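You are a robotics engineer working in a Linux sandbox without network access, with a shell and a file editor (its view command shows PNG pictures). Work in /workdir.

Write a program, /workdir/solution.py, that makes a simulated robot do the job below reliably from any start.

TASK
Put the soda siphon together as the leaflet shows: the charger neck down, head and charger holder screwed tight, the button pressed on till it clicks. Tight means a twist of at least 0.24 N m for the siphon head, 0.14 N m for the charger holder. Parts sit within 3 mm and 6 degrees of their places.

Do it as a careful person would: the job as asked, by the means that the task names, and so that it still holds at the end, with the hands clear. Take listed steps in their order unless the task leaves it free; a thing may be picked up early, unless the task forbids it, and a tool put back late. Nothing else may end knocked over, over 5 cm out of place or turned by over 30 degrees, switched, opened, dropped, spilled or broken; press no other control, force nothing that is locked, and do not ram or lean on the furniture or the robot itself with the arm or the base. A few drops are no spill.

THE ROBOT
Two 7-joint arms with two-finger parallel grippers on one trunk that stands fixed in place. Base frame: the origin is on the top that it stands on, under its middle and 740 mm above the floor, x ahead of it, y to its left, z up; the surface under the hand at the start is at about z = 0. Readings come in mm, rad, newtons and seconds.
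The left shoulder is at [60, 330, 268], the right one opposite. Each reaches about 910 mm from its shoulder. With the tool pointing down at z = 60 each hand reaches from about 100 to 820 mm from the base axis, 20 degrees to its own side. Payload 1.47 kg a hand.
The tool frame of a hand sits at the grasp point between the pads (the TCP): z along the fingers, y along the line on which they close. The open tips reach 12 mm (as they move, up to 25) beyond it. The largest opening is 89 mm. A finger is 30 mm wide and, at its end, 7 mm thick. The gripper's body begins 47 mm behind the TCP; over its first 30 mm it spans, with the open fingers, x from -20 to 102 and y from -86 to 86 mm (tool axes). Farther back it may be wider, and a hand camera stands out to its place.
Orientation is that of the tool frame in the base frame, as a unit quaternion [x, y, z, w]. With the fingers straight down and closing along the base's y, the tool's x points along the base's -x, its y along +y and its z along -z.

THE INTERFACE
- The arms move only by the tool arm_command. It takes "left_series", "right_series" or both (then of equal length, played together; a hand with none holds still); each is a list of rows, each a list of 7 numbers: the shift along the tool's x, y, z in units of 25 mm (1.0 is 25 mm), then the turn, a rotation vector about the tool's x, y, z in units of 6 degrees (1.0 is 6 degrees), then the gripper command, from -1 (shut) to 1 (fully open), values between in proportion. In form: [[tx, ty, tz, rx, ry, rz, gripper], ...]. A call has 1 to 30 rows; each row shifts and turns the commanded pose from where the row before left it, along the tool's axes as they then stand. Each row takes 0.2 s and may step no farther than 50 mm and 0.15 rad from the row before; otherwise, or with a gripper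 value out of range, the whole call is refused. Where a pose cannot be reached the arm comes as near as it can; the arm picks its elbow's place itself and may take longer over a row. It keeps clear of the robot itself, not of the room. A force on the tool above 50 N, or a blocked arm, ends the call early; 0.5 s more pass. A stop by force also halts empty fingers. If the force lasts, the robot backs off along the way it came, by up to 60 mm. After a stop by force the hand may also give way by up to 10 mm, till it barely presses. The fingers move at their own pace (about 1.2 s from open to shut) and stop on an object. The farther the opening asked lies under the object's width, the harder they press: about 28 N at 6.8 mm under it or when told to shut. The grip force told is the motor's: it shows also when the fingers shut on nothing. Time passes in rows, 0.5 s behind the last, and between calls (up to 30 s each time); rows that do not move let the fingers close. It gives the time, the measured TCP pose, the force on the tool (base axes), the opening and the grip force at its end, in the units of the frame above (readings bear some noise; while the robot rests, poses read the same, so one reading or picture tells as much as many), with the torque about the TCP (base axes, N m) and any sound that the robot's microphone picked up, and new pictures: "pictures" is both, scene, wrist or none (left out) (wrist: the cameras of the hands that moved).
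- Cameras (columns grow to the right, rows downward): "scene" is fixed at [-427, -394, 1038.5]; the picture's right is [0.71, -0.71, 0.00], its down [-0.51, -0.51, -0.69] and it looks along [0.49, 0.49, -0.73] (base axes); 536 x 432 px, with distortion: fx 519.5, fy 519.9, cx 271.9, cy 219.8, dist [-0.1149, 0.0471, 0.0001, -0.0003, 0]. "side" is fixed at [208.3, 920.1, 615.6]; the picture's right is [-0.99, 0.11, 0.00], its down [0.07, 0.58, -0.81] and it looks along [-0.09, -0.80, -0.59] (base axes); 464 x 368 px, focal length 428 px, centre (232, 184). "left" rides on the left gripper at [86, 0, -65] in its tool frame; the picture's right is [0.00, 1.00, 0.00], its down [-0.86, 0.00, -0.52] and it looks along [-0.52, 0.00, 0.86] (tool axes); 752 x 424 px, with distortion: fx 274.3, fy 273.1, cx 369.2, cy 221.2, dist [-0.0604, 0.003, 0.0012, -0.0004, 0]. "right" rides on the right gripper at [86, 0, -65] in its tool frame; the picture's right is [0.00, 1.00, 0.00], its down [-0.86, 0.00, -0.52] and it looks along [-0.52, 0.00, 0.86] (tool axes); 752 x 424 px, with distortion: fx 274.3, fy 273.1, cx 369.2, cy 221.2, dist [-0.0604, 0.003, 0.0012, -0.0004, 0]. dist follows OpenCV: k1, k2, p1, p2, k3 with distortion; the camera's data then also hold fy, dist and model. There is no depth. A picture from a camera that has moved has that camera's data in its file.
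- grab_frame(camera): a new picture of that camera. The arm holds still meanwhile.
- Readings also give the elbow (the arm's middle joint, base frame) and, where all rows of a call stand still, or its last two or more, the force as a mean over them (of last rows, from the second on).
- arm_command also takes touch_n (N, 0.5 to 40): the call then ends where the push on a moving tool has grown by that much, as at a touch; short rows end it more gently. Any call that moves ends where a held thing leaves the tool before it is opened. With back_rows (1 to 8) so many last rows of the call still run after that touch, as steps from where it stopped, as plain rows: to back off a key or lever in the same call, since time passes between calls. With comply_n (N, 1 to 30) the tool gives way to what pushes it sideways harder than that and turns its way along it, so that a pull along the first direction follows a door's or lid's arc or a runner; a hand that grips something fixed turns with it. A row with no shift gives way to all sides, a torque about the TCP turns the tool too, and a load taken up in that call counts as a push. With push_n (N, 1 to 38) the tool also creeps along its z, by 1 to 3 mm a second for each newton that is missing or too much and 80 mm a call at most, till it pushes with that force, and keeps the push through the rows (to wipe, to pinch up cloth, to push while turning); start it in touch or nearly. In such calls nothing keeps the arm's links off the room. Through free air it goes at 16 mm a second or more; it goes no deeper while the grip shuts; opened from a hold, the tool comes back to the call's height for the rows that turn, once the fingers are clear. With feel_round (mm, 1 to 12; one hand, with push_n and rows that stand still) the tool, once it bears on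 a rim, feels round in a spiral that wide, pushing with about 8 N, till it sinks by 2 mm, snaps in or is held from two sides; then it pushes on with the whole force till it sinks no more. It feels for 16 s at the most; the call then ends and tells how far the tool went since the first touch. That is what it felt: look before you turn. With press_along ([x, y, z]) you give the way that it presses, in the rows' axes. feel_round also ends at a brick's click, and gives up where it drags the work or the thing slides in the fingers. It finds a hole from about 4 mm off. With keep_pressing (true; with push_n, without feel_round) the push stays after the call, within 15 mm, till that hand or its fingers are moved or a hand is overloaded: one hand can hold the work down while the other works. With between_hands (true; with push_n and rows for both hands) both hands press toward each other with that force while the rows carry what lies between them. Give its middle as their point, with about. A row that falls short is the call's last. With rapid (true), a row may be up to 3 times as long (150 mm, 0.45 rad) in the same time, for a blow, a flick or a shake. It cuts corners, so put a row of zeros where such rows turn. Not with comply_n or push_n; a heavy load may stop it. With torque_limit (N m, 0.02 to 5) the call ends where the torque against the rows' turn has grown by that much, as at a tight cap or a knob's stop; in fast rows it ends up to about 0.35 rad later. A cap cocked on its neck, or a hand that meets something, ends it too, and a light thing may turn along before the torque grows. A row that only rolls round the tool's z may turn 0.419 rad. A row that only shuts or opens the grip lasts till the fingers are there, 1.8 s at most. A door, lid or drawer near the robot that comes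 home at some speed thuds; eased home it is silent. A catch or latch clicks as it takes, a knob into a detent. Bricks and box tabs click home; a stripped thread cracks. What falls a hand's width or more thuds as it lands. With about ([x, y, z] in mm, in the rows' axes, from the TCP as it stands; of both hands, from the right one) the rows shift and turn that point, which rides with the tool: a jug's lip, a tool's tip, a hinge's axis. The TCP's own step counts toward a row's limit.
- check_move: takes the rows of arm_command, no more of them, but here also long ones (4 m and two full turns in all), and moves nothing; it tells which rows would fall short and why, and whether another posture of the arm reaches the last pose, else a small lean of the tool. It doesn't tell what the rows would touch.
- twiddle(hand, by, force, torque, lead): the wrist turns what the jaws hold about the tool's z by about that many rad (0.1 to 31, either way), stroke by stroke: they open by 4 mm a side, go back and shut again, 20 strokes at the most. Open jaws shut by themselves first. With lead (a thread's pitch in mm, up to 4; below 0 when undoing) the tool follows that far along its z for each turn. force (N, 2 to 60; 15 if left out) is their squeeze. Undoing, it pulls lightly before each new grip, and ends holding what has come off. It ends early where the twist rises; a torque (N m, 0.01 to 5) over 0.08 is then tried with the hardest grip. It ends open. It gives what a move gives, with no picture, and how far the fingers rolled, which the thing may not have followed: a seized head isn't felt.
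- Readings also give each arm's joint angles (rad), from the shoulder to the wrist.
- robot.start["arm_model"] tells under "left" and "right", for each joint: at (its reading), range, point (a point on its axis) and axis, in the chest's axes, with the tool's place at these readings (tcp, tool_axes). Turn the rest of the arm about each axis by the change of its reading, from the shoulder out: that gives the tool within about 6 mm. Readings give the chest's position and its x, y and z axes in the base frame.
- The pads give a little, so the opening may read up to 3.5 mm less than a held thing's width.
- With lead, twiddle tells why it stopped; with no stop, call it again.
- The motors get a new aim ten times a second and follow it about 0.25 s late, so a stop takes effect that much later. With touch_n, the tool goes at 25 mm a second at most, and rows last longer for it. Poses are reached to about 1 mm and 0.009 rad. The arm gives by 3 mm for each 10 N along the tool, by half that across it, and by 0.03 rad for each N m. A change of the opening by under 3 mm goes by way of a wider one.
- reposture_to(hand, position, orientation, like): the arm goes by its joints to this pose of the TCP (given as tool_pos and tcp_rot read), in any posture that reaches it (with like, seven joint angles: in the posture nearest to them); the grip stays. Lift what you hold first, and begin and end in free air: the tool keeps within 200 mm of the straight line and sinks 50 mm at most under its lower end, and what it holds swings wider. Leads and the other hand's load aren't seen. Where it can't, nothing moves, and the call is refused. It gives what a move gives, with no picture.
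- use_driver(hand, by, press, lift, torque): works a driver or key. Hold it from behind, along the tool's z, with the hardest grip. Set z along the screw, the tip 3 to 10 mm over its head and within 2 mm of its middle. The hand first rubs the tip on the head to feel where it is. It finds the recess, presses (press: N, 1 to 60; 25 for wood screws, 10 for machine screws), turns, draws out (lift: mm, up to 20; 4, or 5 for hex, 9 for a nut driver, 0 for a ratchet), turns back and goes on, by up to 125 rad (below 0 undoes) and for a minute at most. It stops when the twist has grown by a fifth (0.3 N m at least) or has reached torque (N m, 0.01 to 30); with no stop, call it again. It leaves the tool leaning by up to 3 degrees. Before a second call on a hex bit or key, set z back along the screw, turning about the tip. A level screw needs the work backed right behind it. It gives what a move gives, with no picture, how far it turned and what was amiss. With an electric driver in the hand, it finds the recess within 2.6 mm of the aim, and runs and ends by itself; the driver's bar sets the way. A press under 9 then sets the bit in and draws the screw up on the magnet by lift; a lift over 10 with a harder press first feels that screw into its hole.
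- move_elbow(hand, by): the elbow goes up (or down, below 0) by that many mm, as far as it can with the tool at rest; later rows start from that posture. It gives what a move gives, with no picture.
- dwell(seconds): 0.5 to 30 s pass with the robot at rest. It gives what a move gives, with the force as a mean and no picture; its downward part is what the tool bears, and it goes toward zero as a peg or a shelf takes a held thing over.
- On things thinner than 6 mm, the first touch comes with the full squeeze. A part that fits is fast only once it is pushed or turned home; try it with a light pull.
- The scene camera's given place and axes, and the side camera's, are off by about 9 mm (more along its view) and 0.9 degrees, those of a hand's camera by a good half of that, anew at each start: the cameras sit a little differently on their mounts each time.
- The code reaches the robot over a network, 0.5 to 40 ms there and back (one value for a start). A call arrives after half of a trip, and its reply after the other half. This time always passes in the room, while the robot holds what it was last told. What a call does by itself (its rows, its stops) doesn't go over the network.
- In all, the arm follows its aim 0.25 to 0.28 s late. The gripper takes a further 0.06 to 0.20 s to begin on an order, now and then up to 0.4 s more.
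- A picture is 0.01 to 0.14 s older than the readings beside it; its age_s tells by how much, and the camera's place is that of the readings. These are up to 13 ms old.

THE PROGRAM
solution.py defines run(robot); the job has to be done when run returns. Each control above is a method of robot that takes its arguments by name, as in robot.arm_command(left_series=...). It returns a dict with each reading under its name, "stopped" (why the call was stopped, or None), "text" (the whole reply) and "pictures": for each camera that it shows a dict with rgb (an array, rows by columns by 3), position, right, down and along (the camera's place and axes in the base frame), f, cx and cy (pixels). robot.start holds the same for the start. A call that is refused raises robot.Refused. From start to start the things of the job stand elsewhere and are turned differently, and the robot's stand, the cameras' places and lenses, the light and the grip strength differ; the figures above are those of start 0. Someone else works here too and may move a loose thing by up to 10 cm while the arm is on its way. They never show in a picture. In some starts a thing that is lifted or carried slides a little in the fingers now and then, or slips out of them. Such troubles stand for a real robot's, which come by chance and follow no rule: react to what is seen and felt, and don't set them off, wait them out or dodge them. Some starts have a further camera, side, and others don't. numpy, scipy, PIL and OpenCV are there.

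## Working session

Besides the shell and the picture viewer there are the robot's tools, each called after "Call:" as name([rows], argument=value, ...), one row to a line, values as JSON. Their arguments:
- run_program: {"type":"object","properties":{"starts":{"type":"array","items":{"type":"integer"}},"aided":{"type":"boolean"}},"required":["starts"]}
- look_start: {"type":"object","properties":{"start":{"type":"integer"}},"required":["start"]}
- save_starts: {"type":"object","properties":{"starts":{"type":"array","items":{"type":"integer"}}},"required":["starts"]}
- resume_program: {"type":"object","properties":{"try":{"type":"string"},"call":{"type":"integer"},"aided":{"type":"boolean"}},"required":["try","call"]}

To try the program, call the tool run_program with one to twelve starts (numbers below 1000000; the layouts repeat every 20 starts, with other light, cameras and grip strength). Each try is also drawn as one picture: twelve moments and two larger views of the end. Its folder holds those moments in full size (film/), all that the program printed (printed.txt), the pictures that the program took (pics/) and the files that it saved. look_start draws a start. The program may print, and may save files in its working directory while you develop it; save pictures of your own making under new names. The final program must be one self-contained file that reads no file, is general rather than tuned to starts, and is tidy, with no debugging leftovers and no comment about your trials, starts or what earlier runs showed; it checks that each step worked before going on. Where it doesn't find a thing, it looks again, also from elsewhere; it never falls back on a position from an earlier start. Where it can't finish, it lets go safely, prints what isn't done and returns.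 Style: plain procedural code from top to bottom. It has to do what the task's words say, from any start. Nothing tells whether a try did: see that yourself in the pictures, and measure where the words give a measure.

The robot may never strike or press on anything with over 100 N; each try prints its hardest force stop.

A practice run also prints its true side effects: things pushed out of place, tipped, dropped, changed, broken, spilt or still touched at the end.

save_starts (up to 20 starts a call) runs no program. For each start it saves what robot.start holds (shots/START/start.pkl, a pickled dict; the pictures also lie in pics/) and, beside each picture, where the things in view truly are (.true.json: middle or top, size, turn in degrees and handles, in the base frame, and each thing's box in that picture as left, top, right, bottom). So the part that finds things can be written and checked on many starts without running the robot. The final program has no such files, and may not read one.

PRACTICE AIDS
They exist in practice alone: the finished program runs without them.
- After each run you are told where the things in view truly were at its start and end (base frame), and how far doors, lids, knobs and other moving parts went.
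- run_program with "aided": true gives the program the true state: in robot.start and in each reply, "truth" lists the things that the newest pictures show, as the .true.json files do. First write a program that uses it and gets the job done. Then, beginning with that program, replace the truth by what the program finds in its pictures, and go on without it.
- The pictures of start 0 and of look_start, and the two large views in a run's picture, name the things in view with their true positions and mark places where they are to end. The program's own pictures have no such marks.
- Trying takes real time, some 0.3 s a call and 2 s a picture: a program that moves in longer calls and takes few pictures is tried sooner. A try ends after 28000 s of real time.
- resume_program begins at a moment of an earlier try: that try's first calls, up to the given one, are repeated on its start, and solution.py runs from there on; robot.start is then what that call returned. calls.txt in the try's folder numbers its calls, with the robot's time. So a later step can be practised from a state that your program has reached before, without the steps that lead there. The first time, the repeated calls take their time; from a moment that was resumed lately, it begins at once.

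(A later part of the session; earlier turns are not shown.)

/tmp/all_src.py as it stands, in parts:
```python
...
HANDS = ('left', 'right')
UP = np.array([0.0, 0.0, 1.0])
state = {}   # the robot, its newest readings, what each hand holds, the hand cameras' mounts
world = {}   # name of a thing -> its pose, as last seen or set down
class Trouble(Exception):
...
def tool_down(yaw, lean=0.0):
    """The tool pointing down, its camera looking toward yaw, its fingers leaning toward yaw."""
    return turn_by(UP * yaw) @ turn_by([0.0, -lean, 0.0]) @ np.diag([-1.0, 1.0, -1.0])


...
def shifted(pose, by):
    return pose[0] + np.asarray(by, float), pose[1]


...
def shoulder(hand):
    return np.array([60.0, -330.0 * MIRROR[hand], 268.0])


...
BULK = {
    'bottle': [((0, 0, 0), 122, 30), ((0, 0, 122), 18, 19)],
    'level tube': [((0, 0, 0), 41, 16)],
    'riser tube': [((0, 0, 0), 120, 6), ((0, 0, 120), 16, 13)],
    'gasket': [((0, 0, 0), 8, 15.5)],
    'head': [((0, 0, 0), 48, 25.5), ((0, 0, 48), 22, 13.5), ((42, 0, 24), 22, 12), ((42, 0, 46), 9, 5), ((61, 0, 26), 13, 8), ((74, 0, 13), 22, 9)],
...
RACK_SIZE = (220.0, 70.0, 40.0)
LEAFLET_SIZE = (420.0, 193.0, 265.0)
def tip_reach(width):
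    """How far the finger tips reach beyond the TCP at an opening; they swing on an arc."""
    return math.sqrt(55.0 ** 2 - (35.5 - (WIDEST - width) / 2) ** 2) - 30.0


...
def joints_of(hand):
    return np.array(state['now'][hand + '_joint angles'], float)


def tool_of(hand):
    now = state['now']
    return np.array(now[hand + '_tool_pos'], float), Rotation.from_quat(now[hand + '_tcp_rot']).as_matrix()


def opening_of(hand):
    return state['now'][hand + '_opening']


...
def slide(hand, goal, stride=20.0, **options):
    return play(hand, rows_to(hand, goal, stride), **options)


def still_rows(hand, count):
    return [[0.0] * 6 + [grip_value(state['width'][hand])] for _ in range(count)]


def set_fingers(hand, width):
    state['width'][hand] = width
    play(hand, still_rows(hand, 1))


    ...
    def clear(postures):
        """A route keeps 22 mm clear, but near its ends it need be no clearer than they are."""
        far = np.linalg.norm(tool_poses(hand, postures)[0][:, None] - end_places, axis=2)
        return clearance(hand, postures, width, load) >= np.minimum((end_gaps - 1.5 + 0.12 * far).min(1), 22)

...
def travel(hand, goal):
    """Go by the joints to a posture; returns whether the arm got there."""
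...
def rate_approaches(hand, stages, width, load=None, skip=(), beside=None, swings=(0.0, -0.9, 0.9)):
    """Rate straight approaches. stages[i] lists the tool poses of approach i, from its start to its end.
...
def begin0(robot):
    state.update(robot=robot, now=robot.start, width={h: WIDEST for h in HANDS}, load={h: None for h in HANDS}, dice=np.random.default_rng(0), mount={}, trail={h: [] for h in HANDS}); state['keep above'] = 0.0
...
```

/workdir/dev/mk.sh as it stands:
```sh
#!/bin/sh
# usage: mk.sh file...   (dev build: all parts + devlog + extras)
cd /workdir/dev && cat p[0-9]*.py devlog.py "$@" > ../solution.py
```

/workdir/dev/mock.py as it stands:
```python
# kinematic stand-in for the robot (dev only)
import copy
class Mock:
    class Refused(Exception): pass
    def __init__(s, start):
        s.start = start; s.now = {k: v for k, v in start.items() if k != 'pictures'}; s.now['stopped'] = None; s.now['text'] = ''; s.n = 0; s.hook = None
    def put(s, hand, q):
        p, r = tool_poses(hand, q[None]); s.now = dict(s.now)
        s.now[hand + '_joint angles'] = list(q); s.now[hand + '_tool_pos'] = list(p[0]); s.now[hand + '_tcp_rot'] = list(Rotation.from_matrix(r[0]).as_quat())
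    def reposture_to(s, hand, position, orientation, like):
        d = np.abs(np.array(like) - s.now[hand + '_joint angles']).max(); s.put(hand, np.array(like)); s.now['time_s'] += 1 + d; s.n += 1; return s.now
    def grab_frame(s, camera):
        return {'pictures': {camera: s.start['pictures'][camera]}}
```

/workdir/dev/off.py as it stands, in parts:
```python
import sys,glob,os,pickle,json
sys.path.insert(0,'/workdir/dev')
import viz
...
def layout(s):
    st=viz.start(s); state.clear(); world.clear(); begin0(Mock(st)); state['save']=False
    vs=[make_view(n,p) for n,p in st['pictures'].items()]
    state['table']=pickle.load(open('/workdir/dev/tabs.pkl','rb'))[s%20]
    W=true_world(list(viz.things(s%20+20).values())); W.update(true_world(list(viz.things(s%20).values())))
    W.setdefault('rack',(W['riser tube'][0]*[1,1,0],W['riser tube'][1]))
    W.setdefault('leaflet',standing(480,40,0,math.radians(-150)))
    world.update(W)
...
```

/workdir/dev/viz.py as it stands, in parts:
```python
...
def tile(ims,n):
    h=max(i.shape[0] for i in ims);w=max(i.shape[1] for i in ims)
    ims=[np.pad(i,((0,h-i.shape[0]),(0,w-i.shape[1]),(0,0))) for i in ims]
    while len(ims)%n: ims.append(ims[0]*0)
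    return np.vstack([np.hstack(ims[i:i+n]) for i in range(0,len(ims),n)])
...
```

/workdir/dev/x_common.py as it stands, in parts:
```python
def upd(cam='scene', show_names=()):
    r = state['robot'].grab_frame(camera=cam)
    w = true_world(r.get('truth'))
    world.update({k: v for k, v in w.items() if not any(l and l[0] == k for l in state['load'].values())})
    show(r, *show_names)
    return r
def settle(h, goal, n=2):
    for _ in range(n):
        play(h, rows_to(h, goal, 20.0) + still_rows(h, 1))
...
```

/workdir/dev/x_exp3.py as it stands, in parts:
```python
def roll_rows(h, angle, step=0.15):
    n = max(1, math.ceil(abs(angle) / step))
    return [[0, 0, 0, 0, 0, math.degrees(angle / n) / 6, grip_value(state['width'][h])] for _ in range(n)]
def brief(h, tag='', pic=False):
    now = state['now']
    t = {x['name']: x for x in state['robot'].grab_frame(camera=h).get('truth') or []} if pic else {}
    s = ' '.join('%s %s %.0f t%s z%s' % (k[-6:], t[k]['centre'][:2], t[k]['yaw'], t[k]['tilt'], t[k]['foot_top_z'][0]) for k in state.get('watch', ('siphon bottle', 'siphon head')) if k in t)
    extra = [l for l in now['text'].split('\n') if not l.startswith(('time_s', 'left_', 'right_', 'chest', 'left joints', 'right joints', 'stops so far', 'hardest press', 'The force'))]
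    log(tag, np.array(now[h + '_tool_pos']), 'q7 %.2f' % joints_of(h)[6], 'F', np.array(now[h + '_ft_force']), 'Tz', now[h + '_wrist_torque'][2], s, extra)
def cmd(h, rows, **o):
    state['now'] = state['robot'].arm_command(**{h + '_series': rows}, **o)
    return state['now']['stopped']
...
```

```bash
cd /workdir; cat runs/015_start16/printed.txt | cut -c1-240 | head -90; cat runs/019_start22/printed.txt | cut -c1-240; cat dev/viz.py
```

```text
[120] way right 30.5 [-0.54 -0.64  0.03  2.85 -0.08  1.37 -0.19]
[126] gripped head 26.4 23.9
[128] lifted 26.4 [-1.19  0.96 59.51]
[130] way right 33.3 [-0.36 -0.96  0.29  2.61  0.64  1.69  1.1 ]
[136]   call right {'touch_n': 3} [ 256.5 -206.4  214.7] F [-0.1  1.3  0.4] T [0.02 0.04 0.01] w 26.4 23.7 stopped in row 15 (right hand): the force on the tool changed by as much as was asked; the commanded pose now  
[136] lowered to foot [ 254.99 -194.88  137.34] F [-0.1  1.3  0.4] stopped in row 15 (right hand): the force on the tool changed by as much as was asked; the commanded pose now lies on the row's line, as far along as the tool got
[137] let go [ 256.6 -206.4  214.7] q7 1.04 F [1.1 0.  0.5] Tz 0.0 bottle [254.0, -195.0] -139 t0 z0.0 n head [278.0, -207.0] -26 t0 z137.0 []
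[152] side hold (np.float64(3.4033920413889427), 0.9707963267948966, 72) 59.2 [ 0.1 -1.4 -0.7]
[162] regrip [ 255.1 -195.2  212. ] q7 -2.52 F [0.1 0.4 0.1] Tz 0.01 bottle [254.0, -195.0] -139 t0 z0.0 n head [279.0, -207.0] -26 t0 z137.0 []
[162] free 4.714417124685478 block 6.544984694978735
[164] 0 [ 255.2 -195.7  211.4] q7 -1.20 F [-2.1 -2.3  3.9] Tz 0.05  []
[166] 1 [ 254.7 -194.8  210.7] q7 0.12 F [-2.4 -0.5  4.3] Tz 0.03  []
[168] 2 [ 254.7 -194.7  209.8] q7 1.43 F [-0.6  2.1  3.7] Tz 0.01 bottle [254.0, -195.0] -139 t0 z0.0 n head [267.0, -171.0] 63 t0 z135.0 []
[174] back [ 255.4 -195.3  209.6] q7 -2.41 F [-1.1 -1.3  6.4] Tz -0.01 bottle [254.0, -196.0] 122 t0 z0.0 n head [277.0, -210.0] -31 t0 z135.0 []
[176] closed [ 255.4 -195.3  209.6] q7 -2.41 F [-1.3 -0.1  6.2] Tz 0.03  []
[176] free 4.682419747343934 block 6.544984694978735
[178] 0 [ 255.  -195.6  209.1] q7 -1.10 F [-1.8 -1.3  6.5] Tz 0.09  []
[180] 1 [ 254.4 -195.   208.4] q7 0.20 F [-3.1 -0.1  5.8] Tz 0.01  []
[181] 2 [ 254.5 -194.3  207.6] q7 1.50 F [-2.   1.1  4.2] Tz 0.0 bottle [254.0, -196.0] 122 t0 z0.0 n head [268.0, -172.0] 61 t0 z132.0 []
[187] back [ 255.3 -194.9  207.7] q7 -2.34 F [-0.6 -1.9  7.8] Tz 0.02 bottle [254.0, -196.0] 25 t0 z0.0 n head [277.0, -210.0] -32 t0 z132.0 []
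[189] closed [ 255.3 -194.9  207.7] q7 -2.34 F [-1.4 -1.8  8. ] Tz -0.01  []
[189] free 4.678419986081823 block 6.544984694978735
[191] 0 [ 255.5 -195.1  206.9] q7 -1.05 F [-2.2 -3.   5. ] Tz 0.04  []
[193] 1 [ 254.7 -194.8  206.2] q7 0.25 F [-2.1 -0.2  3.6] Tz 0.03  []
[195] 2 [ 255.3 -194.4  205.2] q7 1.54 F [-2.3  0.9  4.2] Tz 0.03 bottle [254.0, -196.0] 25 t1 z0.0 n head [268.0, -172.0] 61 t1 z130.0 []
[202] back [ 255.5 -194.3  205.2] q7 -2.31 F [-1.5 -1.2  6.5] Tz -0.02 bottle [254.0, -194.0] -68 t0 z0.0 n head [278.0, -209.0] -31 t0 z130.0 []
[204] closed [ 255.5 -194.6  205.2] q7 -2.31 F [-2.7 -1.   7.5] Tz 0.02  []
[204] free 4.688417646609201 block 6.544984694978735
[206] 0 [ 255.1 -195.5  204.6] q7 -1.02 F [-3.7 -1.8  6.3] Tz 0.05  []
[207] 1 [ 254.5 -195.   203.5] q7 0.29 F [-1.9 -1.3  4.4] Tz 0.04  []
[210] 2 [ 254.6 -194.   202.7] q7 1.55 F [ 0.1 -0.5 -0.1] Tz -0.17 bottle [254.0, -195.0] -67 t0 z0.0 n head [267.0, -171.0] 62 t0 z128.0 ['stopped in row 7 (right hand): the torque grew by the amount asked; the commanded pose is now the me
[211] fine [ 254.7 -193.6  202.7] q7 1.61 F [-0.9 -0.9  6.4] Tz 0.29  []
[212] fine [ 254.9 -193.7  202.6] q7 1.67 F [-2.2  0.4  5.9] Tz 0.32  []
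[214] fine [ 255.  -193.6  202.6] q7 1.74 F [-2.4  0.4  5.6] Tz 0.38  []
[215] fine [ 254.7 -193.2  202.2] q7 1.81 F [-1.3 -0.2  6. ] Tz 0.33  []
[216] fine [ 254.8 -193.3  201.9] q7 1.88 F [-1.4 -0.7  5.6] Tz 0.28  []
[218] fine [ 254.9 -193.7  201.7] q7 1.94 F [-1.4  1.2  6.6] Tz 0.26  []
[219] fine [ 254.7 -193.2  201.4] q7 2.01 F [-0.7  0.5  5.6] Tz 0.16  []
[220] fine [ 254.8 -193.3  201. ] q7 2.08 F [ 0.1 -0.1  6.1] Tz 0.11  []
[222] fine [ 255.2 -193.1  200.4] q7 2.15 F [-1.3  0.1  7. ] Tz 0.19  []
[223] fine [ 254.9 -193.2  200.3] q7 2.21 F [-1.2 -0.6  5.6] Tz 0.32  []
[224] fine [ 255.  -193.2  200.2] q7 2.28 F [-2.7 -1.1  6.3] Tz 0.31  []
[226] fine [ 254.8 -193.3  199.9] q7 2.35 F [-0.7  0.8  4.9] Tz 0.33  []
[226] end [ 254.8 -193.3  199.9] q7 2.35 F [-0.7  0.8  4.9] Tz 0.33 bottle [253.0, -195.0] -74 t0 z0.0 n head [271.0, -175.0] 47 t0 z128.0 []
[229] end [ 254.8 -194.2  246.4] q7 2.36 F [ 0.   0.2 -0.7] Tz -0.02 bottle [251.0, -196.0] -74 t0 z0.0 n head [269.0, -176.0] 47 t0 z128.0 []
[64] survey done 16
[69] bottle right 36.0 0 moved [0. 0. 0.]
[69] no way level tube
[79] riser tube left 36.0 0 moved [0. 0. 0.]
[84] gasket right 19.4 1 moved [0. 0. 0.]
[84] no route right [ 2.18 -0.43  0.1   2.74 -0.28  0.77 -1.73]
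[84] no route right [ 1.57 -0.57  0.73  2.74  0.2   0.75 -2.09]
[84] no route right [ 2.78 -0.48 -0.51  2.71 -0.62  0.88 -1.46]
[84] no way head
[84] no way button
[97] charger left 36.0 0 moved [0. 0. 0.]
[106] holder left 20.9 1 moved [0. 0. 0.]
import cv2,numpy as np,pickle,json,glob
from scipy.spatial.transform import Rotation as Rot
np.set_printoptions(precision=2,suppress=True,linewidth=170)
def proj(c,P):
    P=np.atleast_2d(np.array(P,float))-c['position']
    z=P@np.array(c['along']);x=P@np.array(c['right'])/z;y=P@np.array(c['down'])/z
    k=c.get('dist',[0]*5);r2=x*x+y*y;f=1+k[0]*r2+k[1]*r2*r2+k[4]*r2**3
    xd=x*f+2*k[2]*x*y+k[3]*(r2+2*x*x);yd=y*f+k[2]*(r2+2*y*y)+2*k[3]*x*y
    return np.c_[c['f']*xd+c['cx'],c.get('fy',c['f'])*yd+c['cy']],z
def start(s): return pickle.load(open(f'/workdir/shots/{s}/start.pkl','rb'))
def things(s):
    T={}
    for f in glob.glob(f'/workdir/shots/{s}/pics/*.true.json'):
        for t in json.load(open(f))['things']: T[t['name']]=t
    return T
def tile(ims,n):
    h=max(i.shape[0] for i in ims);w=max(i.shape[1] for i in ims)
    ims=[np.pad(i,((0,h-i.shape[0]),(0,w-i.shape[1]),(0,0))) for i in ims]
    while len(ims)%n: ims.append(ims[0]*0)
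    return np.vstack([np.hstack(ims[i:i+n]) for i in range(0,len(ims),n)])
def bgr(c): return np.ascontiguousarray(c['rgb'][:,:,::-1])
def big(im,k): return cv2.resize(im,None,fx=k,fy=k,interpolation=cv2.INTER_CUBIC)
```

```bash
cd /workdir; cat > /tmp/lay.py <<'E'
import sys; sys.path.insert(0,'/workdir/dev')
from off import *
ims=[]
for s in range(20):
    layout(s)
    im=np.full((400,400,3),255,np.uint8)
    k=0.28
    def P(p): return (int(200-p[1]*k),int(290-p[0]*k))
    c,ax=state['table']
    cv2.polylines(im,[np.array([P(c+ax@[a*425,b*650,0]) for a,b in((1,1),(1,-1),(-1,-1),(-1,1))])],True,(150,150,150))
    cv2.line(im,P(c+ax@[425,650,0]),P(c+ax@[425,-650,0]),(0,0,0),2)
    for h in HANDS: cv2.circle(im,P(shoulder(h)),int(66*k),(0,0,0))
    cv2.circle(im,P([0,0]),int(50*k),(0,0,0)); cv2.line(im,P([0,0]),P([-160,0]),(0,0,0),3)
    for n,(p,r) in world.items():
        if n in('leaflet','rack'):
            S=LEAFLET_SIZE if n=='leaflet' else RACK_SIZE
            cv2.polylines(im,[np.array([P(p+r@[a*S[0]/2,b*S[1]/2,0]) for a,b in((1,1),(1,-1),(-1,-1),(-1,1))])],True,(0,120,200))
            if n=='leaflet': cv2.line(im,P(p+r@[210,96,0]),P(p+r@[-210,96,0]),(0,120,200),3)
        else:
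            cv2.circle(im,P(p),max(2,int(BULK[n][0][2]*k)),(0,0,255) if n=='bottle' else (200,0,0),-1)
            cv2.putText(im,{'bottle':'B','level tube':'L','riser tube':'R','gasket':'g','head':'H','button':'b','charger':'c','holder':'h'}[n],(P(p)[0]+6,P(p)[1]),0,.4,(0,100,0))
            if n=='head': cv2.line(im,P(p),P(p+r@[80,0,0]),(200,0,0),2)
    cv2.putText(im,str(s),(5,20),0,.7,(0,0,0),2)
    ims.append(im)
cv2.imwrite('/workdir/v/lay.png',tile(ims,5))
E
python /tmp/lay.py
```

```text
(no output)
```

View /workdir/v/lay.png

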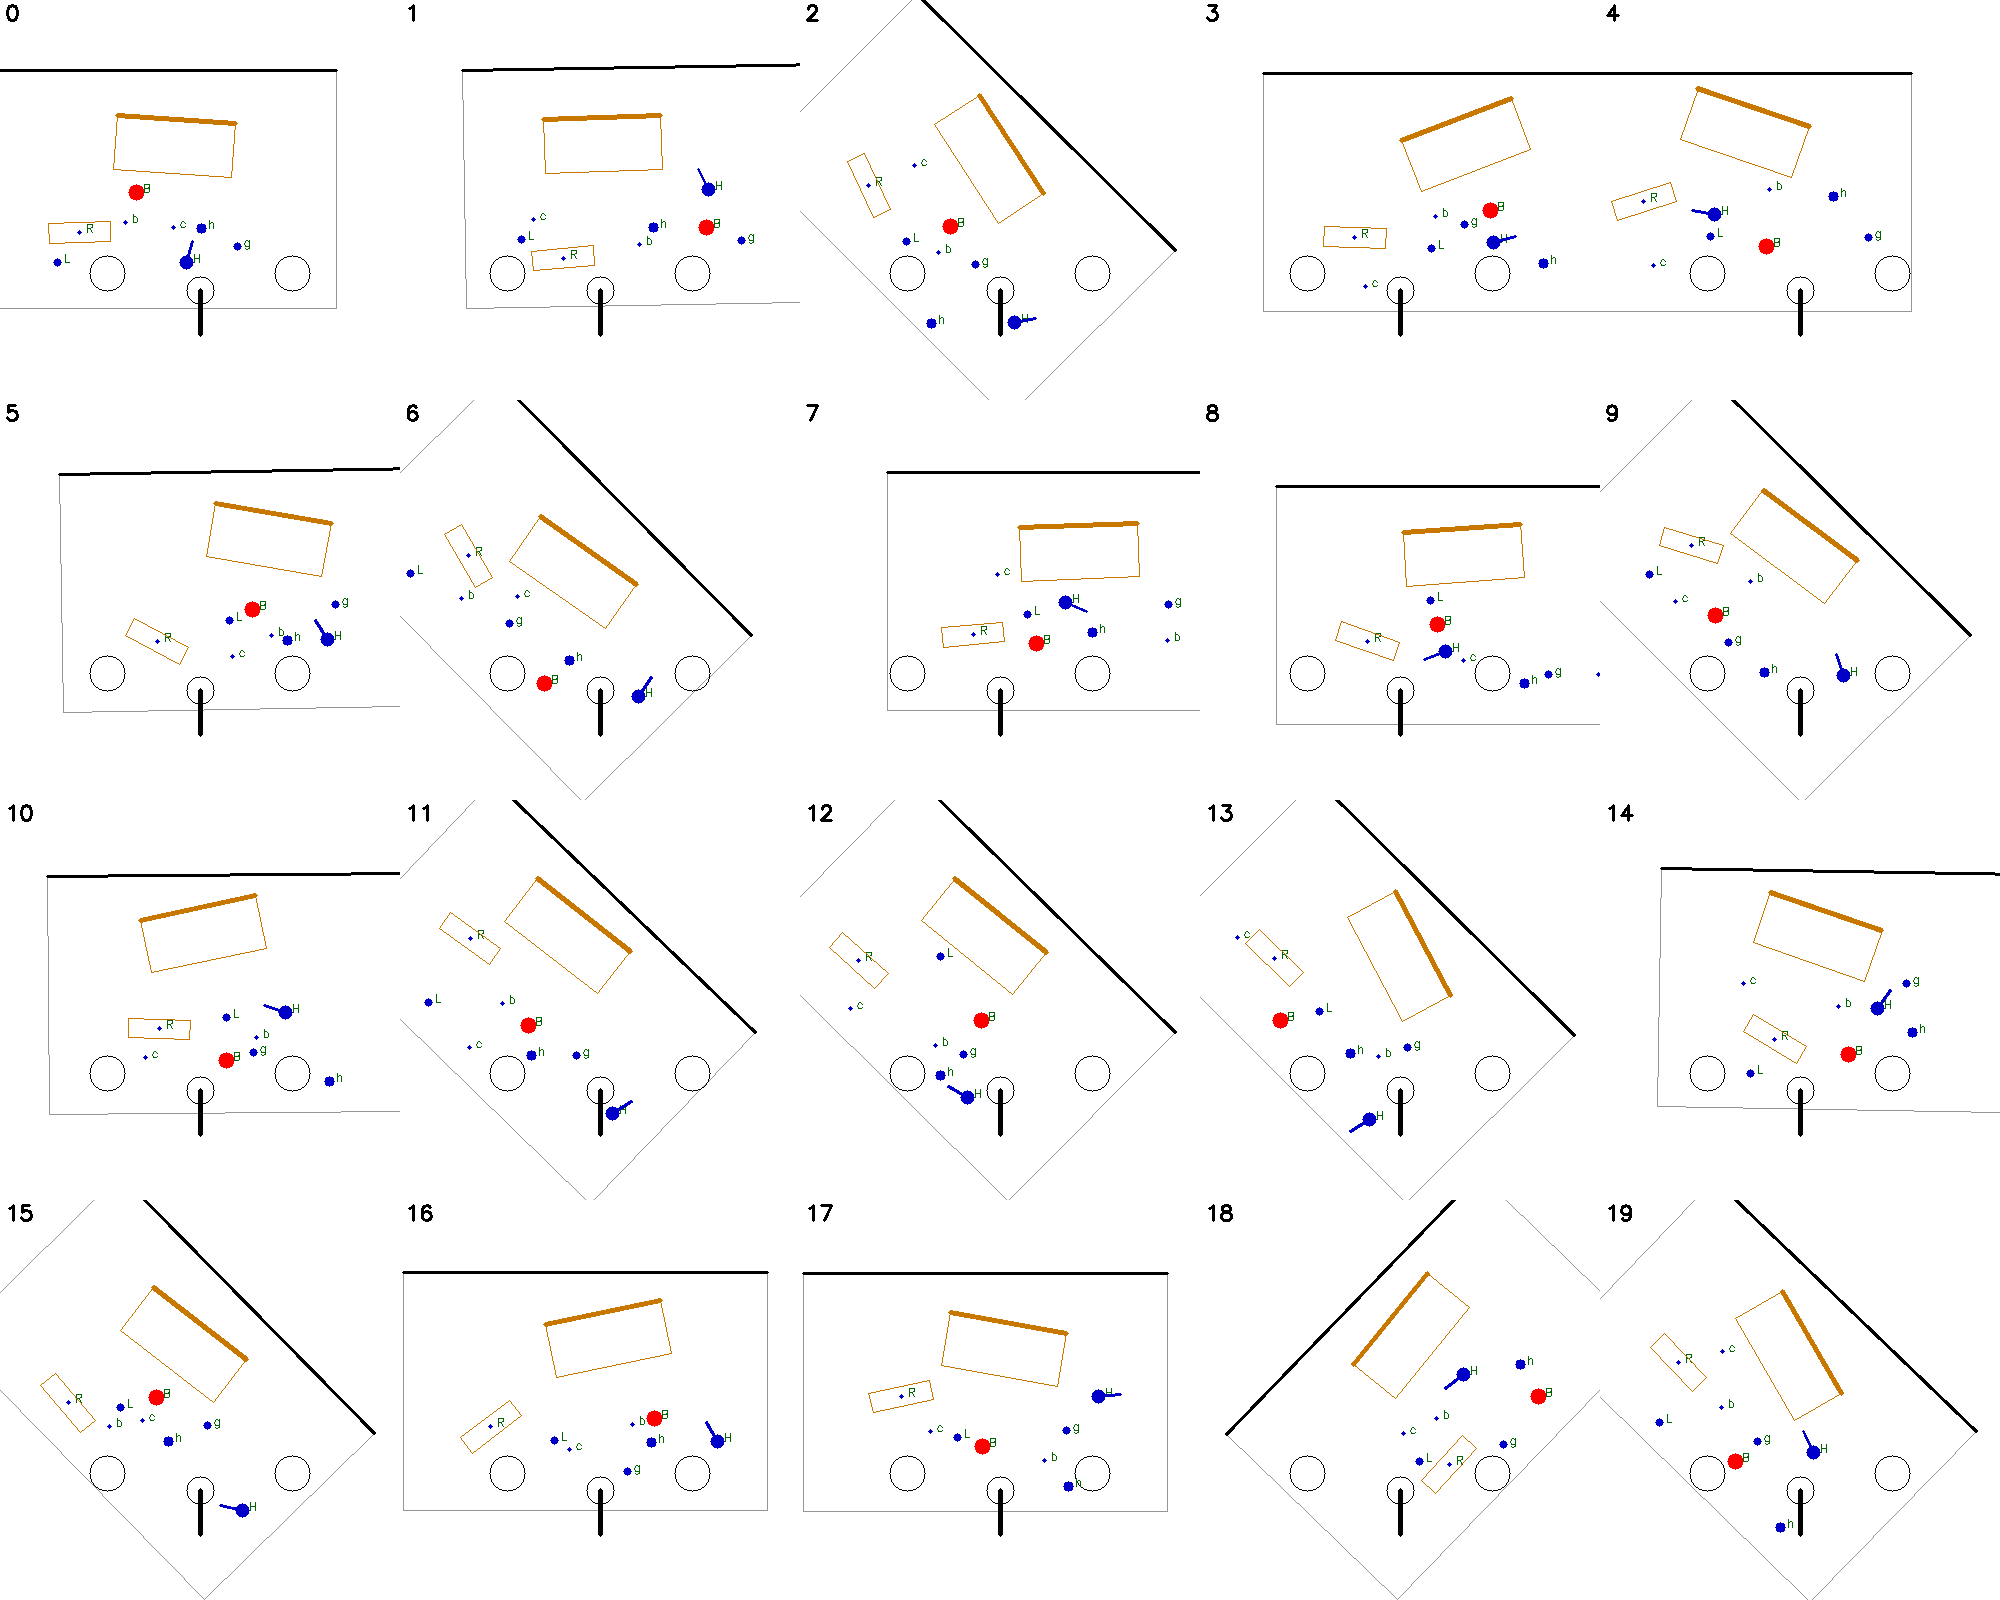

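View /workdir/runs/017_start16/film.png

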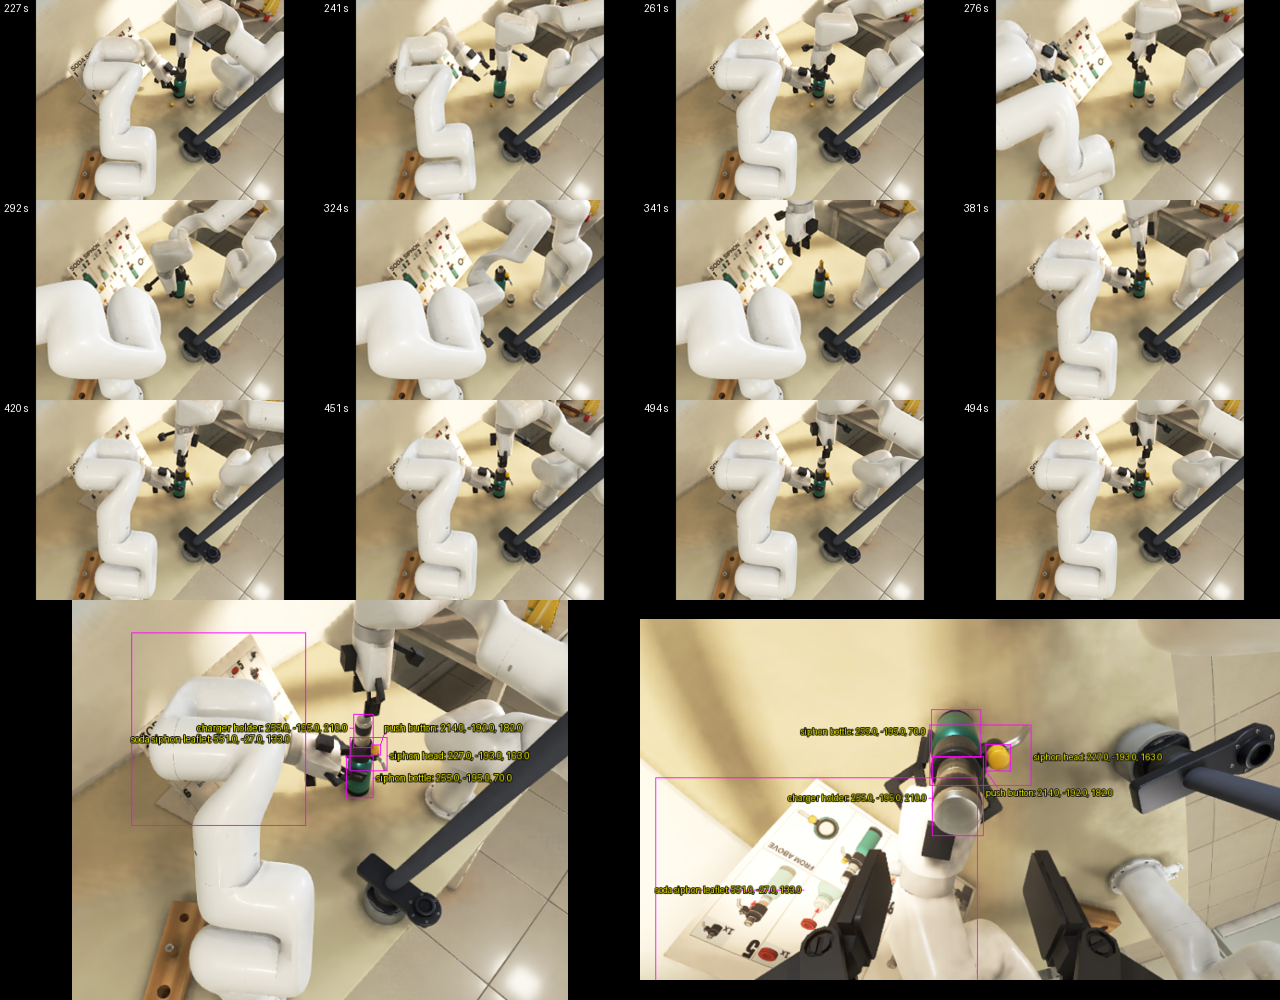

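```bash
cd /workdir; grep -n "" runs/015_start16/calls.txt | cut -c1-170 | sed -n 1,8p; awk '{print}' runs/015_start16/calls.txt | cut -c1-150 | grep -n -E " 13[0-9]\.[0-9]| 14[0-9]\.[0-9]" | head -20; cat runs/019_start{23,26,33}/printed.txt | cut -c1-120 | grep -v "no route"
```

```text
1:1 0.9 s arm_command
2:2 1.9 s arm_command
3:3 3.4 s reposture_to
4:4 4.9 s reposture_to
5:5 6.5 s reposture_to
6:6 8.1 s reposture_to
7:7 9.6 s reposture_to
8:8 11.1 s reposture_to
97:97 130.0 s reposture_to
98:98 131.2 s arm_command
99:99 132.1 s arm_command
100:100 135.6 s arm_command
101:101 136.7 s arm_command
102:102 136.7 s grab_frame
103:103 137.7 s arm_command
104:104 139.6 s reposture_to
105:105 141.3 s reposture_to
106:106 143.5 s reposture_to
107:107 145.0 s reposture_to
108:108 146.3 s arm_command
109:109 147.9 s arm_command
110:110 149.2 s arm_command
[68] survey done 16
[77] bottle left 33.4 0 moved [0. 0. 0.]
[86] level tube left 36.0 0 moved [0. 0. 0.]
[94] riser tube left 29.6 0 moved [0. 0. 0.]
[98] gasket left 25.8 0 moved [0. 0. 0.]
[98] no way head
[108] button left 36.0 0 moved [0. 0. 0.]
[120] charger right 28.2 0 moved [0. 0. 0.]
[128] holder right 19.0 1 moved [0. 0. 0.]
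[62] survey done 16
[68] bottle left 19.2 1 moved [0. 0. 0.]
[76] level tube left 36.0 0 moved [0. 0. 0.]
[84] riser tube left 36.0 0 moved [0. 0. 0.]
[88] refused right [239.  323.   95.6] [ 1.3   0.87 -0.    1.14  0.    1.14  2.35] it found no way there; nothing moved
[88] refused right [239.  323.   95.6] [ 1.3   0.87 -0.    1.14  0.    1.14  0.78] it found no way there; nothing moved
[88] refused right [239.  323.   95.6] [ 1.3   0.87  0.    1.14 -0.    1.14 -0.27] it found no way there; nothing moved
[88] refused right [239.  323.   95.6] [ 1.3   0.87  0.    1.14 -0.    1.14  0.26] it found no way there; nothing moved
[88] no way gasket
[103] head left 29.3 0 moved [0. 0. 0.]
[109] button left 36.0 0 moved [0. 0. 0.]
[117] charger right 36.0 0 moved [0. 0. 0.]
[124] holder right 36.0 0 moved [0. 0. 0.]
[57] survey done 16
[60] bottle left 28.8 0 moved [0. 0. 0.]
[66] level tube right 36.0 0 moved [0. 0. 0.]
[76] riser tube left 36.0 0 moved [0. 0. 0.]
[85] gasket right 33.9 0 moved [0. 0. 0.]
[102] head left 31.8 0 moved [0. 0. 0.]
[119] button right 28.5 0 moved [0. 0. 0.]
[128] charger left 36.0 0 moved [0. 0. 0.]
[133] holder left 16.8 1 moved [0. 0. 0.]
```

```bash
cd /workdir; cat > dev/x_exp4.py <<'E'
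def run(robot):
    begin0(robot); state['save'] = False
    state['table'] = (np.array([350., 0, 0]), np.eye(3))
    h = 'right'; state['width'].update(right=44)
    upd(h, ['head', 'bottle']); site = world['bottle'][0] * [1, 1, 0]
    if abs(world['head'][0][2] - 137) > 2: return
    world.clear()
    slide(h, shifted(tool_of(h), 50 * UP))
    z = 137.2 + 49 + tip_reach(26)
    st = [[(site + UP * (z + up), tool_down(a)) for up in (50, 0)] for a in np.arange(24) * .2618]
    r, i, j = min(rate_approaches(h, st, 44, swings=(0,)), key=lambda c: abs(c[2][0][6] + 2.8))
    travel(h, j[0]); settle(h, st[i][0], 1); settle(h, st[i][1], 1)
    for stroke in range(6):
        set_fingers(h, 0); brief(h, 'shut')
        r = cmd(h, roll_rows(h, 2.8 - joints_of(h)[6], 0.3), push_n=10, torque_limit=0.12); brief(h, 'stroke', True)
        if r: break
        set_fingers(h, 40); cmd(h, roll_rows(h, -2.8 - joints_of(h)[6], 0.41)); brief(h, 'back')
    if joints_of(h)[6] > 0:
        set_fingers(h, 40); cmd(h, roll_rows(h, -2.8 - joints_of(h)[6], 0.41)); set_fingers(h, 0)
    for push in (8, 14, 20, 26, 32):
        cmd(h, still_rows(h, 6), push_n=push); brief(h, 'push %d' % push)
        for k in range(3):
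            cmd(h, roll_rows(h, 0.15, 0.03), push_n=push); brief(h, ' turn', k == 2)
    set_fingers(h, 44); slide(h, shifted(tool_of(h), 50 * UP)); brief(h, 'end', True)
E
dev/mk.sh x_common.py x_run.py x_exp3.py x_exp4.py; sed -n 100,104p runs/015_start16/calls.txt
```

```text
100 135.6 s arm_command
101 136.7 s arm_command
102 136.7 s grab_frame
103 137.7 s arm_command
104 139.6 s reposture_to
```

Call:
resume_program(try="015_start16", call=102, aided=true)

```text
start 16: the program ran to its end; ended at 222 s after 55 calls; force stops 0; side effects: none; picture: runs/020_start16/film.png
truly, at the start (base frame, mm): siphon bottle middle [254.0, -195.0, 70.0], turned -139.0 degrees; level tube middle [178.0, 162.0, 21.0], turned 145.0 degrees; riser tube middle [226.0, 390.0, 74.0], turned -52.0 degrees; gasket ring middle [66.0, -99.0, 4.0], turned -109.0 degrees; gas charger middle [144.0, 108.0, 32.0], turned -70.0 degrees; siphon head middle [196.0, -407.0, 35.0], turned 29.0 degrees; push button middle [233.0, -117.0, 8.0], turned -48.0 degrees; charger holder middle [169.0, -183.0, 36.0], turned -102.0 degrees; soda siphon leaflet middle [540.0, -30.0, 133.0], turned -78.0 degrees; tube holder middle [226.0, 390.0, 38.0], turned -52.0 degrees
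truly, at the end (base frame, mm): siphon bottle middle [365.0, -282.0, 30.0], turned 76.0 degrees; level tube middle [423.0, -296.0, 29.0], turned -104.0 degrees; riser tube middle [393.0, -288.0, 27.0], turned 77.0 degrees; gasket ring middle [455.0, -304.0, 28.0], turned 76.0 degrees; gas charger middle [144.0, 108.0, 32.0], turned -70.0 degrees; siphon head middle [456.0, -330.0, 21.0], turned -104.0 degrees; push button middle [233.0, -117.0, 8.0], turned -48.0 degrees; charger holder middle [169.0, -183.0, 36.0], turned -102.0 degrees; soda siphon leaflet middle [569.0, -20.0, 133.0], turned -69.0 degrees
 t90 z-5.0 n head [456.0, -330.0] -104 t90 z-21.0 []
[176] back [ 255.  -193.6  100. ] q7 -2.15 F [-0.2 -0.1 -0.8] Tz 0.01  []
[178] shut [ 255.1 -193.5  100. ] q7 -2.15 F [-0.5  0.3 -0.9] Tz 0.02  []
[182] stroke [ 255.4 -193.9   42. ] q7 1.56 F [-0.2 -0.2 -0.2] Tz 0.04 bottle [365.0, -282.0] 76 t90 z-5.0 n head [456.0, -330.0] -104 t90 z-21.0 ["stopped in row 16 (right hand): the arm was blocked (arm near the robot's body); the commanded pose is now the measured one"]
[189] push 8 [ 255.5 -194.2   24.4] q7 -2.29 F [-2.7 -2.4  6.5] Tz -0.03  []
[190]  turn [ 255.9 -193.3   24.5] q7 -2.15 F [-1.7 -0.9  9.5] Tz 0.07  []
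[192]  turn [ 256.4 -193.    24.5] q7 -2.01 F [-1.5 -0.7  8.1] Tz 0.09  []
[193]  turn [ 256.8 -193.3   24.4] q7 -1.89 F [ 0.1 -0.6  7.6] Tz 0.09 bottle [365.0, -282.0] 76 t90 z-5.0 n head [456.0, -330.0] -104 t90 z-21.0 []
[195] push 14 [ 256.8 -193.3   24.3] q7 -1.88 F [-4.  -2.3 16.5] Tz 0.02  []
[197]  turn [ 257.8 -192.5   24.2] q7 -1.75 F [-2.9 -1.  13.4] Tz 0.1  []
[198]  turn [ 257.9 -192.4   24.2] q7 -1.61 F [-1.9 -1.2 16.7] Tz 0.15  []
[200]  turn [ 258.1 -192.2   24.3] q7 -1.47 F [ 1.4 -3.8 12.4] Tz 0.09 bottle [365.0, -282.0] 76 t90 z-5.0 n head [456.0, -330.0] -104 t90 z-21.0 []
[202] push 20 [ 258.1 -192.2   24.2] q7 -1.48 F [-4.1 -1.  20.3] Tz 0.07  []
[203]  turn [ 258.5 -191.9   24.2] q7 -1.35 F [-2.   0.  18.1] Tz 0.16  []
[205]  turn [ 258.4 -191.7   24.2] q7 -1.21 F [-2.6  0.8 18.6] Tz 0.18  []
[206]  turn [ 258.7 -191.4   24.2] q7 -1.07 F [-3.  -0.5 19.2] Tz 0.18 bottle [365.0, -282.0] 76 t90 z-5.0 n head [456.0, -330.0] -104 t90 z-21.0 []
[208] push 26 [ 258.7 -191.4   24.2] q7 -1.07 F [-5.  -2.9 27.9] Tz 0.16  []
[210]  turn [ 259.3 -191.2   24.3] q7 -0.93 F [-1.  -3.4 27. ] Tz 0.27  []
[211]  turn [ 260.2 -191.    24.2] q7 -0.79 F [-1.3 -2.5 26.5] Tz 0.24  []
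[212]  turn [ 261.2 -191.4   24.4] q7 -0.65 F [ 1.4 -4.5 28.3] Tz 0.27 bottle [365.0, -282.0] 76 t90 z-5.0 n head [456.0, -330.0] -104 t90 z-21.0 []
[214] push 32 [ 261.2 -191.4   24.4] q7 -0.65 F [-1.3 -5.3 32.5] Tz 0.19  []
[216]  turn [ 262.2 -191.5   24.2] q7 -0.51 F [ 3.4 -6.7 29.8] Tz 0.21  []
[217]  turn [ 263.3 -191.8   24.5] q7 -0.36 F [ 5.  -9.5 33.4] Tz 0.27  []
[219]  turn [ 263.7 -192.    24.5] q7 -0.24 F [ 5.  -9.6 34. ] Tz 0.3 bottle [365.0, -282.0] 76 t90 z-5.0 n head [456.0, -330.0] -104 t90 z-21.0 []
[222] end [ 255.5 -194.2   61.2] q7 -0.25 F [ 0.1 -0.5  0. ] Tz 0.04 bottle [365.0, -282.0] 76 t90 z-5.0 n head [456.0, -330.0] -104 t90 z-21.0 []
```

```bash
cd /workdir; head -14 runs/020_start16/printed.txt | cut -c1-250; sed -n 100,116p runs/020_start16/calls.txt
```

```text
[137]    truth siphon bottle [254.0, -194.0, 70.0] -139.0 0 [0.0, 140.0]
[137]    truth siphon head [279.0, -205.0, 172.0] -23.0 0 [137.0, 207.0]
[147] shut [ 254.7 -194.4  210.9] q7 -2.77 F [-0.7  1.  -0.3] Tz 0.01  []
[152] stroke [ 255.7 -193.8  207.2] q7 1.91 F [0.6 0.4 8.7] Tz 0.06 bottle [256.0, -194.0] -156 t0 z0.0 n head [280.0, -182.0] 26 t0 z135.0 []
[156] back [ 255.3 -193.6  206.1] q7 -1.97 F [-2.3 -2.3  7.8] Tz -0.02  []
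[158]   call right {} [ 255.  -193.9  206.1] F [ 0.2 -0.5  0.4] T [-0.03  0.03 -0.04] w 0.0 14.7 stopped in row 1 (right hand): the held thing left the tool; the commanded pose is now the measured one 
[158] shut [ 255.  -193.9  206.1] q7 -1.97 F [ 0.2 -0.5  0.4] Tz -0.04  ['stopped in row 1 (right hand): the held thing left the tool; the commanded pose is now the measured one']
[162] stroke [ 255.  -193.   170.3] q7 2.05 F [-0.2  0.7  0.6] Tz -0.02 bottle [276.0, -222.0] -2 t4 z0.0 n head [247.0, -232.0] -174 t4 z133.0 []
[166] back [ 255.1 -193.8  170.7] q7 -2.02 F [ 0.2 -0.2  0.3] Tz 0.02  []
[168] shut [ 255.1 -193.7  170.7] q7 -2.01 F [ 0.7 -0.7  0. ] Tz 0.03  []
[172] stroke [ 255.4 -193.6   99.8] q7 2.13 F [-0.3 -0.2 -0.9] Tz -0.01 bottle [365.0, -282.0] 76 t90 z-5.0 n head [456.0, -330.0] -104 t90 z-21.0 []
[176] back [ 255.  -193.6  100. ] q7 -2.15 F [-0.2 -0.1 -0.8] Tz 0.01  []
[178] shut [ 255.1 -193.5  100. ] q7 -2.15 F [-0.5  0.3 -0.9] Tz 0.02  []
[182] stroke [ 255.4 -193.9   42. ] q7 1.56 F [-0.2 -0.2 -0.2] Tz 0.04 bottle [365.0, -282.0] 76 t90 z-5.0 n head [456.0, -330.0] -104 t90 z-21.0 ["stopped in row 16 (right hand): the arm was blocked (arm near the robot's body); the commanded pose is
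100 135.6 s arm_command
101 136.8 s arm_command
102 136.8 s grab_frame
103 136.8 s grab_frame
104 138.0 s arm_command
105 140.9 s reposture_to
106 143.8 s reposture_to
107 144.8 s arm_command
108 146.1 s arm_command
109 147.2 s arm_command
110 151.5 s arm_command
111 151.5 s grab_frame
112 153.1 s arm_command
113 156.0 s arm_command
114 157.5 s arm_command
115 162.0 s arm_command
116 162.0 s grab_frame
```

View /workdir/runs/020_start16/film.png

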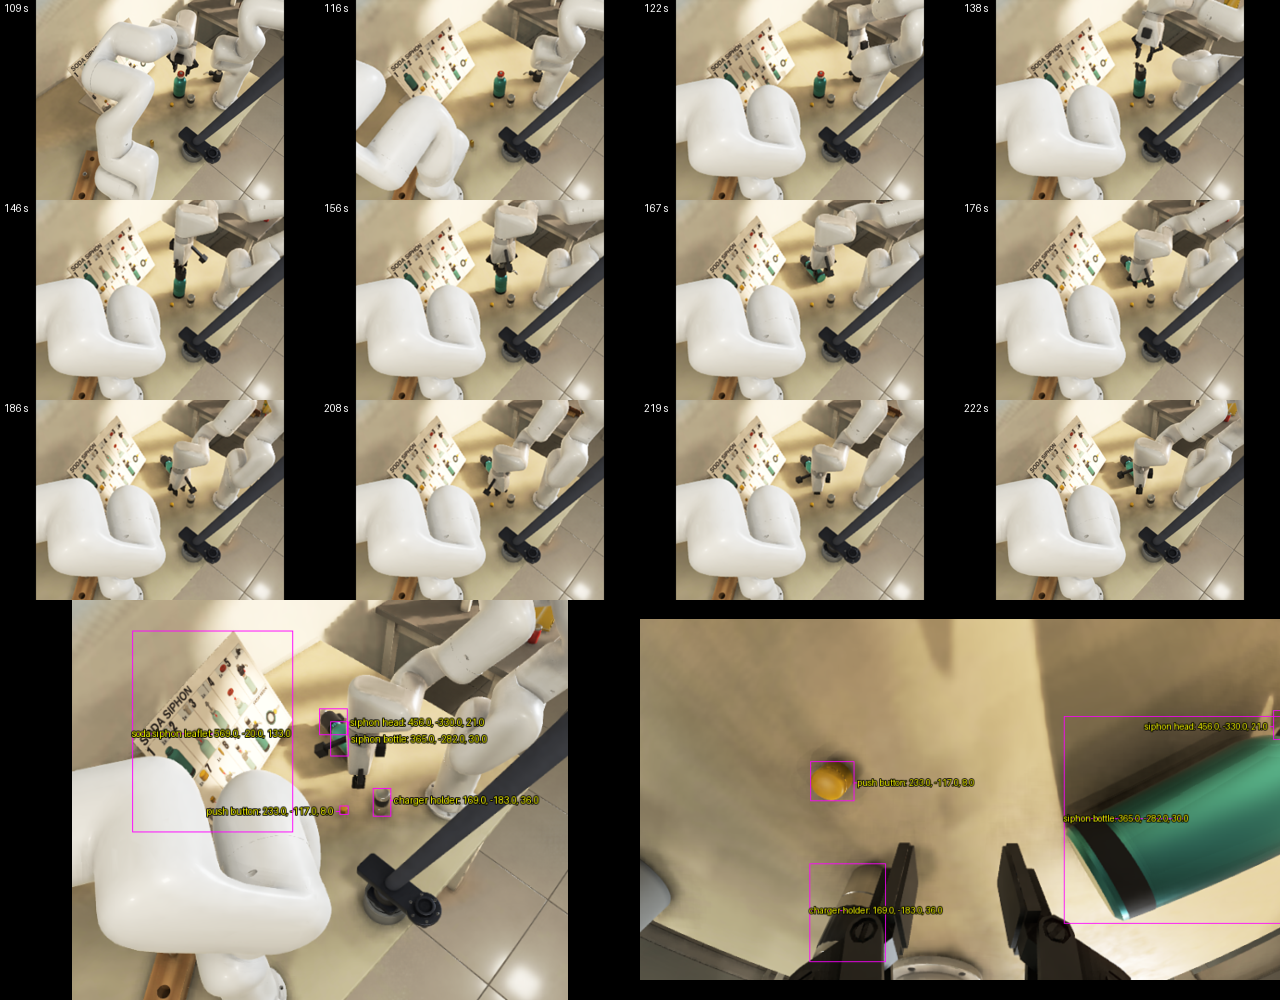

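```bash
cd /workdir
cat > dev/x_exp4.py <<'E'
def regrip(h, site, z, wide, width):
    fz = state['now'][h + '_ft_force'][2]
    cmd(h, [[0, 0, -max(fz, 0) * 0.3 / 25, 0, 0, 0, -1]] + still_rows(h, 2)); brief(h, 'unloaded')
    set_fingers(h, wide)
    def level():
        r = tool_of(h)[1]; return site + UP * z, tool_down(math.atan2(-r[1, 0], -r[0, 0]))
    slide(h, level()); brief(h, 'open')
    cmd(h, roll_rows(h, (-2.4 - joints_of(h)[6]) / 0.85, 0.41)); brief(h, 'back')
    slide(h, level()); set_fingers(h, 0); brief(h, 'shut')
    return abs(opening_of(h) - width) < 3
def run(robot):
    begin0(robot); state['save'] = False
    state['table'] = (np.array([350., 0, 0]), np.eye(3))
    h = 'right'; state['width'].update(right=44)
    upd(h, ['head', 'bottle']); site = world['bottle'][0] * [1, 1, 0]
    if abs(world['head'][0][2] - 137) > 2: return
    world.clear()
    slide(h, shifted(tool_of(h), 50 * UP))
    z = 137.2 + 52 + tip_reach(26)
    st = [[(site + UP * (z + up), tool_down(a)) for up in (50, 0)] for a in np.arange(24) * .2618]
    r, i, j = min(rate_approaches(h, st, 44, swings=(0,)), key=lambda c: abs(c[2][0][6] + 2.4))
    travel(h, j[0]); settle(h, st[i][0], 1); settle(h, st[i][1], 1)
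    set_fingers(h, 0); brief(h, 'shut')
    for stroke in range(6):
        if abs(opening_of(h) - 26) > 3: return
        cmd(h, still_rows(h, 3), push_n=8)
        r = cmd(h, roll_rows(h, 5.5, 0.25), push_n=8, torque_limit=0.12); brief(h, 'stroke', True)
        site = tool_of(h)[0] * [1, 1, 0]; z = max(z - 2.6, 128 + 52 + tip_reach(26))
        if not regrip(h, site, z, 38, 26): return
        if r: break
    for push in (8, 14, 20, 26, 32):
        cmd(h, still_rows(h, 6), push_n=push); brief(h, 'push %d' % push)
        for k in range(3):
            cmd(h, roll_rows(h, 0.15, 0.03), push_n=push); brief(h, ' turn', k == 2)
            if abs(opening_of(h) - 26) > 3 or np.linalg.norm(tool_of(h)[0][:2] - site[:2]) > 8: return
    cmd(h, [[0, 0, -9 / 25, 0, 0, 0, -1]]); set_fingers(h, 44); slide(h, shifted(tool_of(h), 50 * UP)); brief(h, 'end', True)
E
dev/mk.sh x_common.py x_run.py x_exp3.py x_exp4.py
```

```text
(no output)
```

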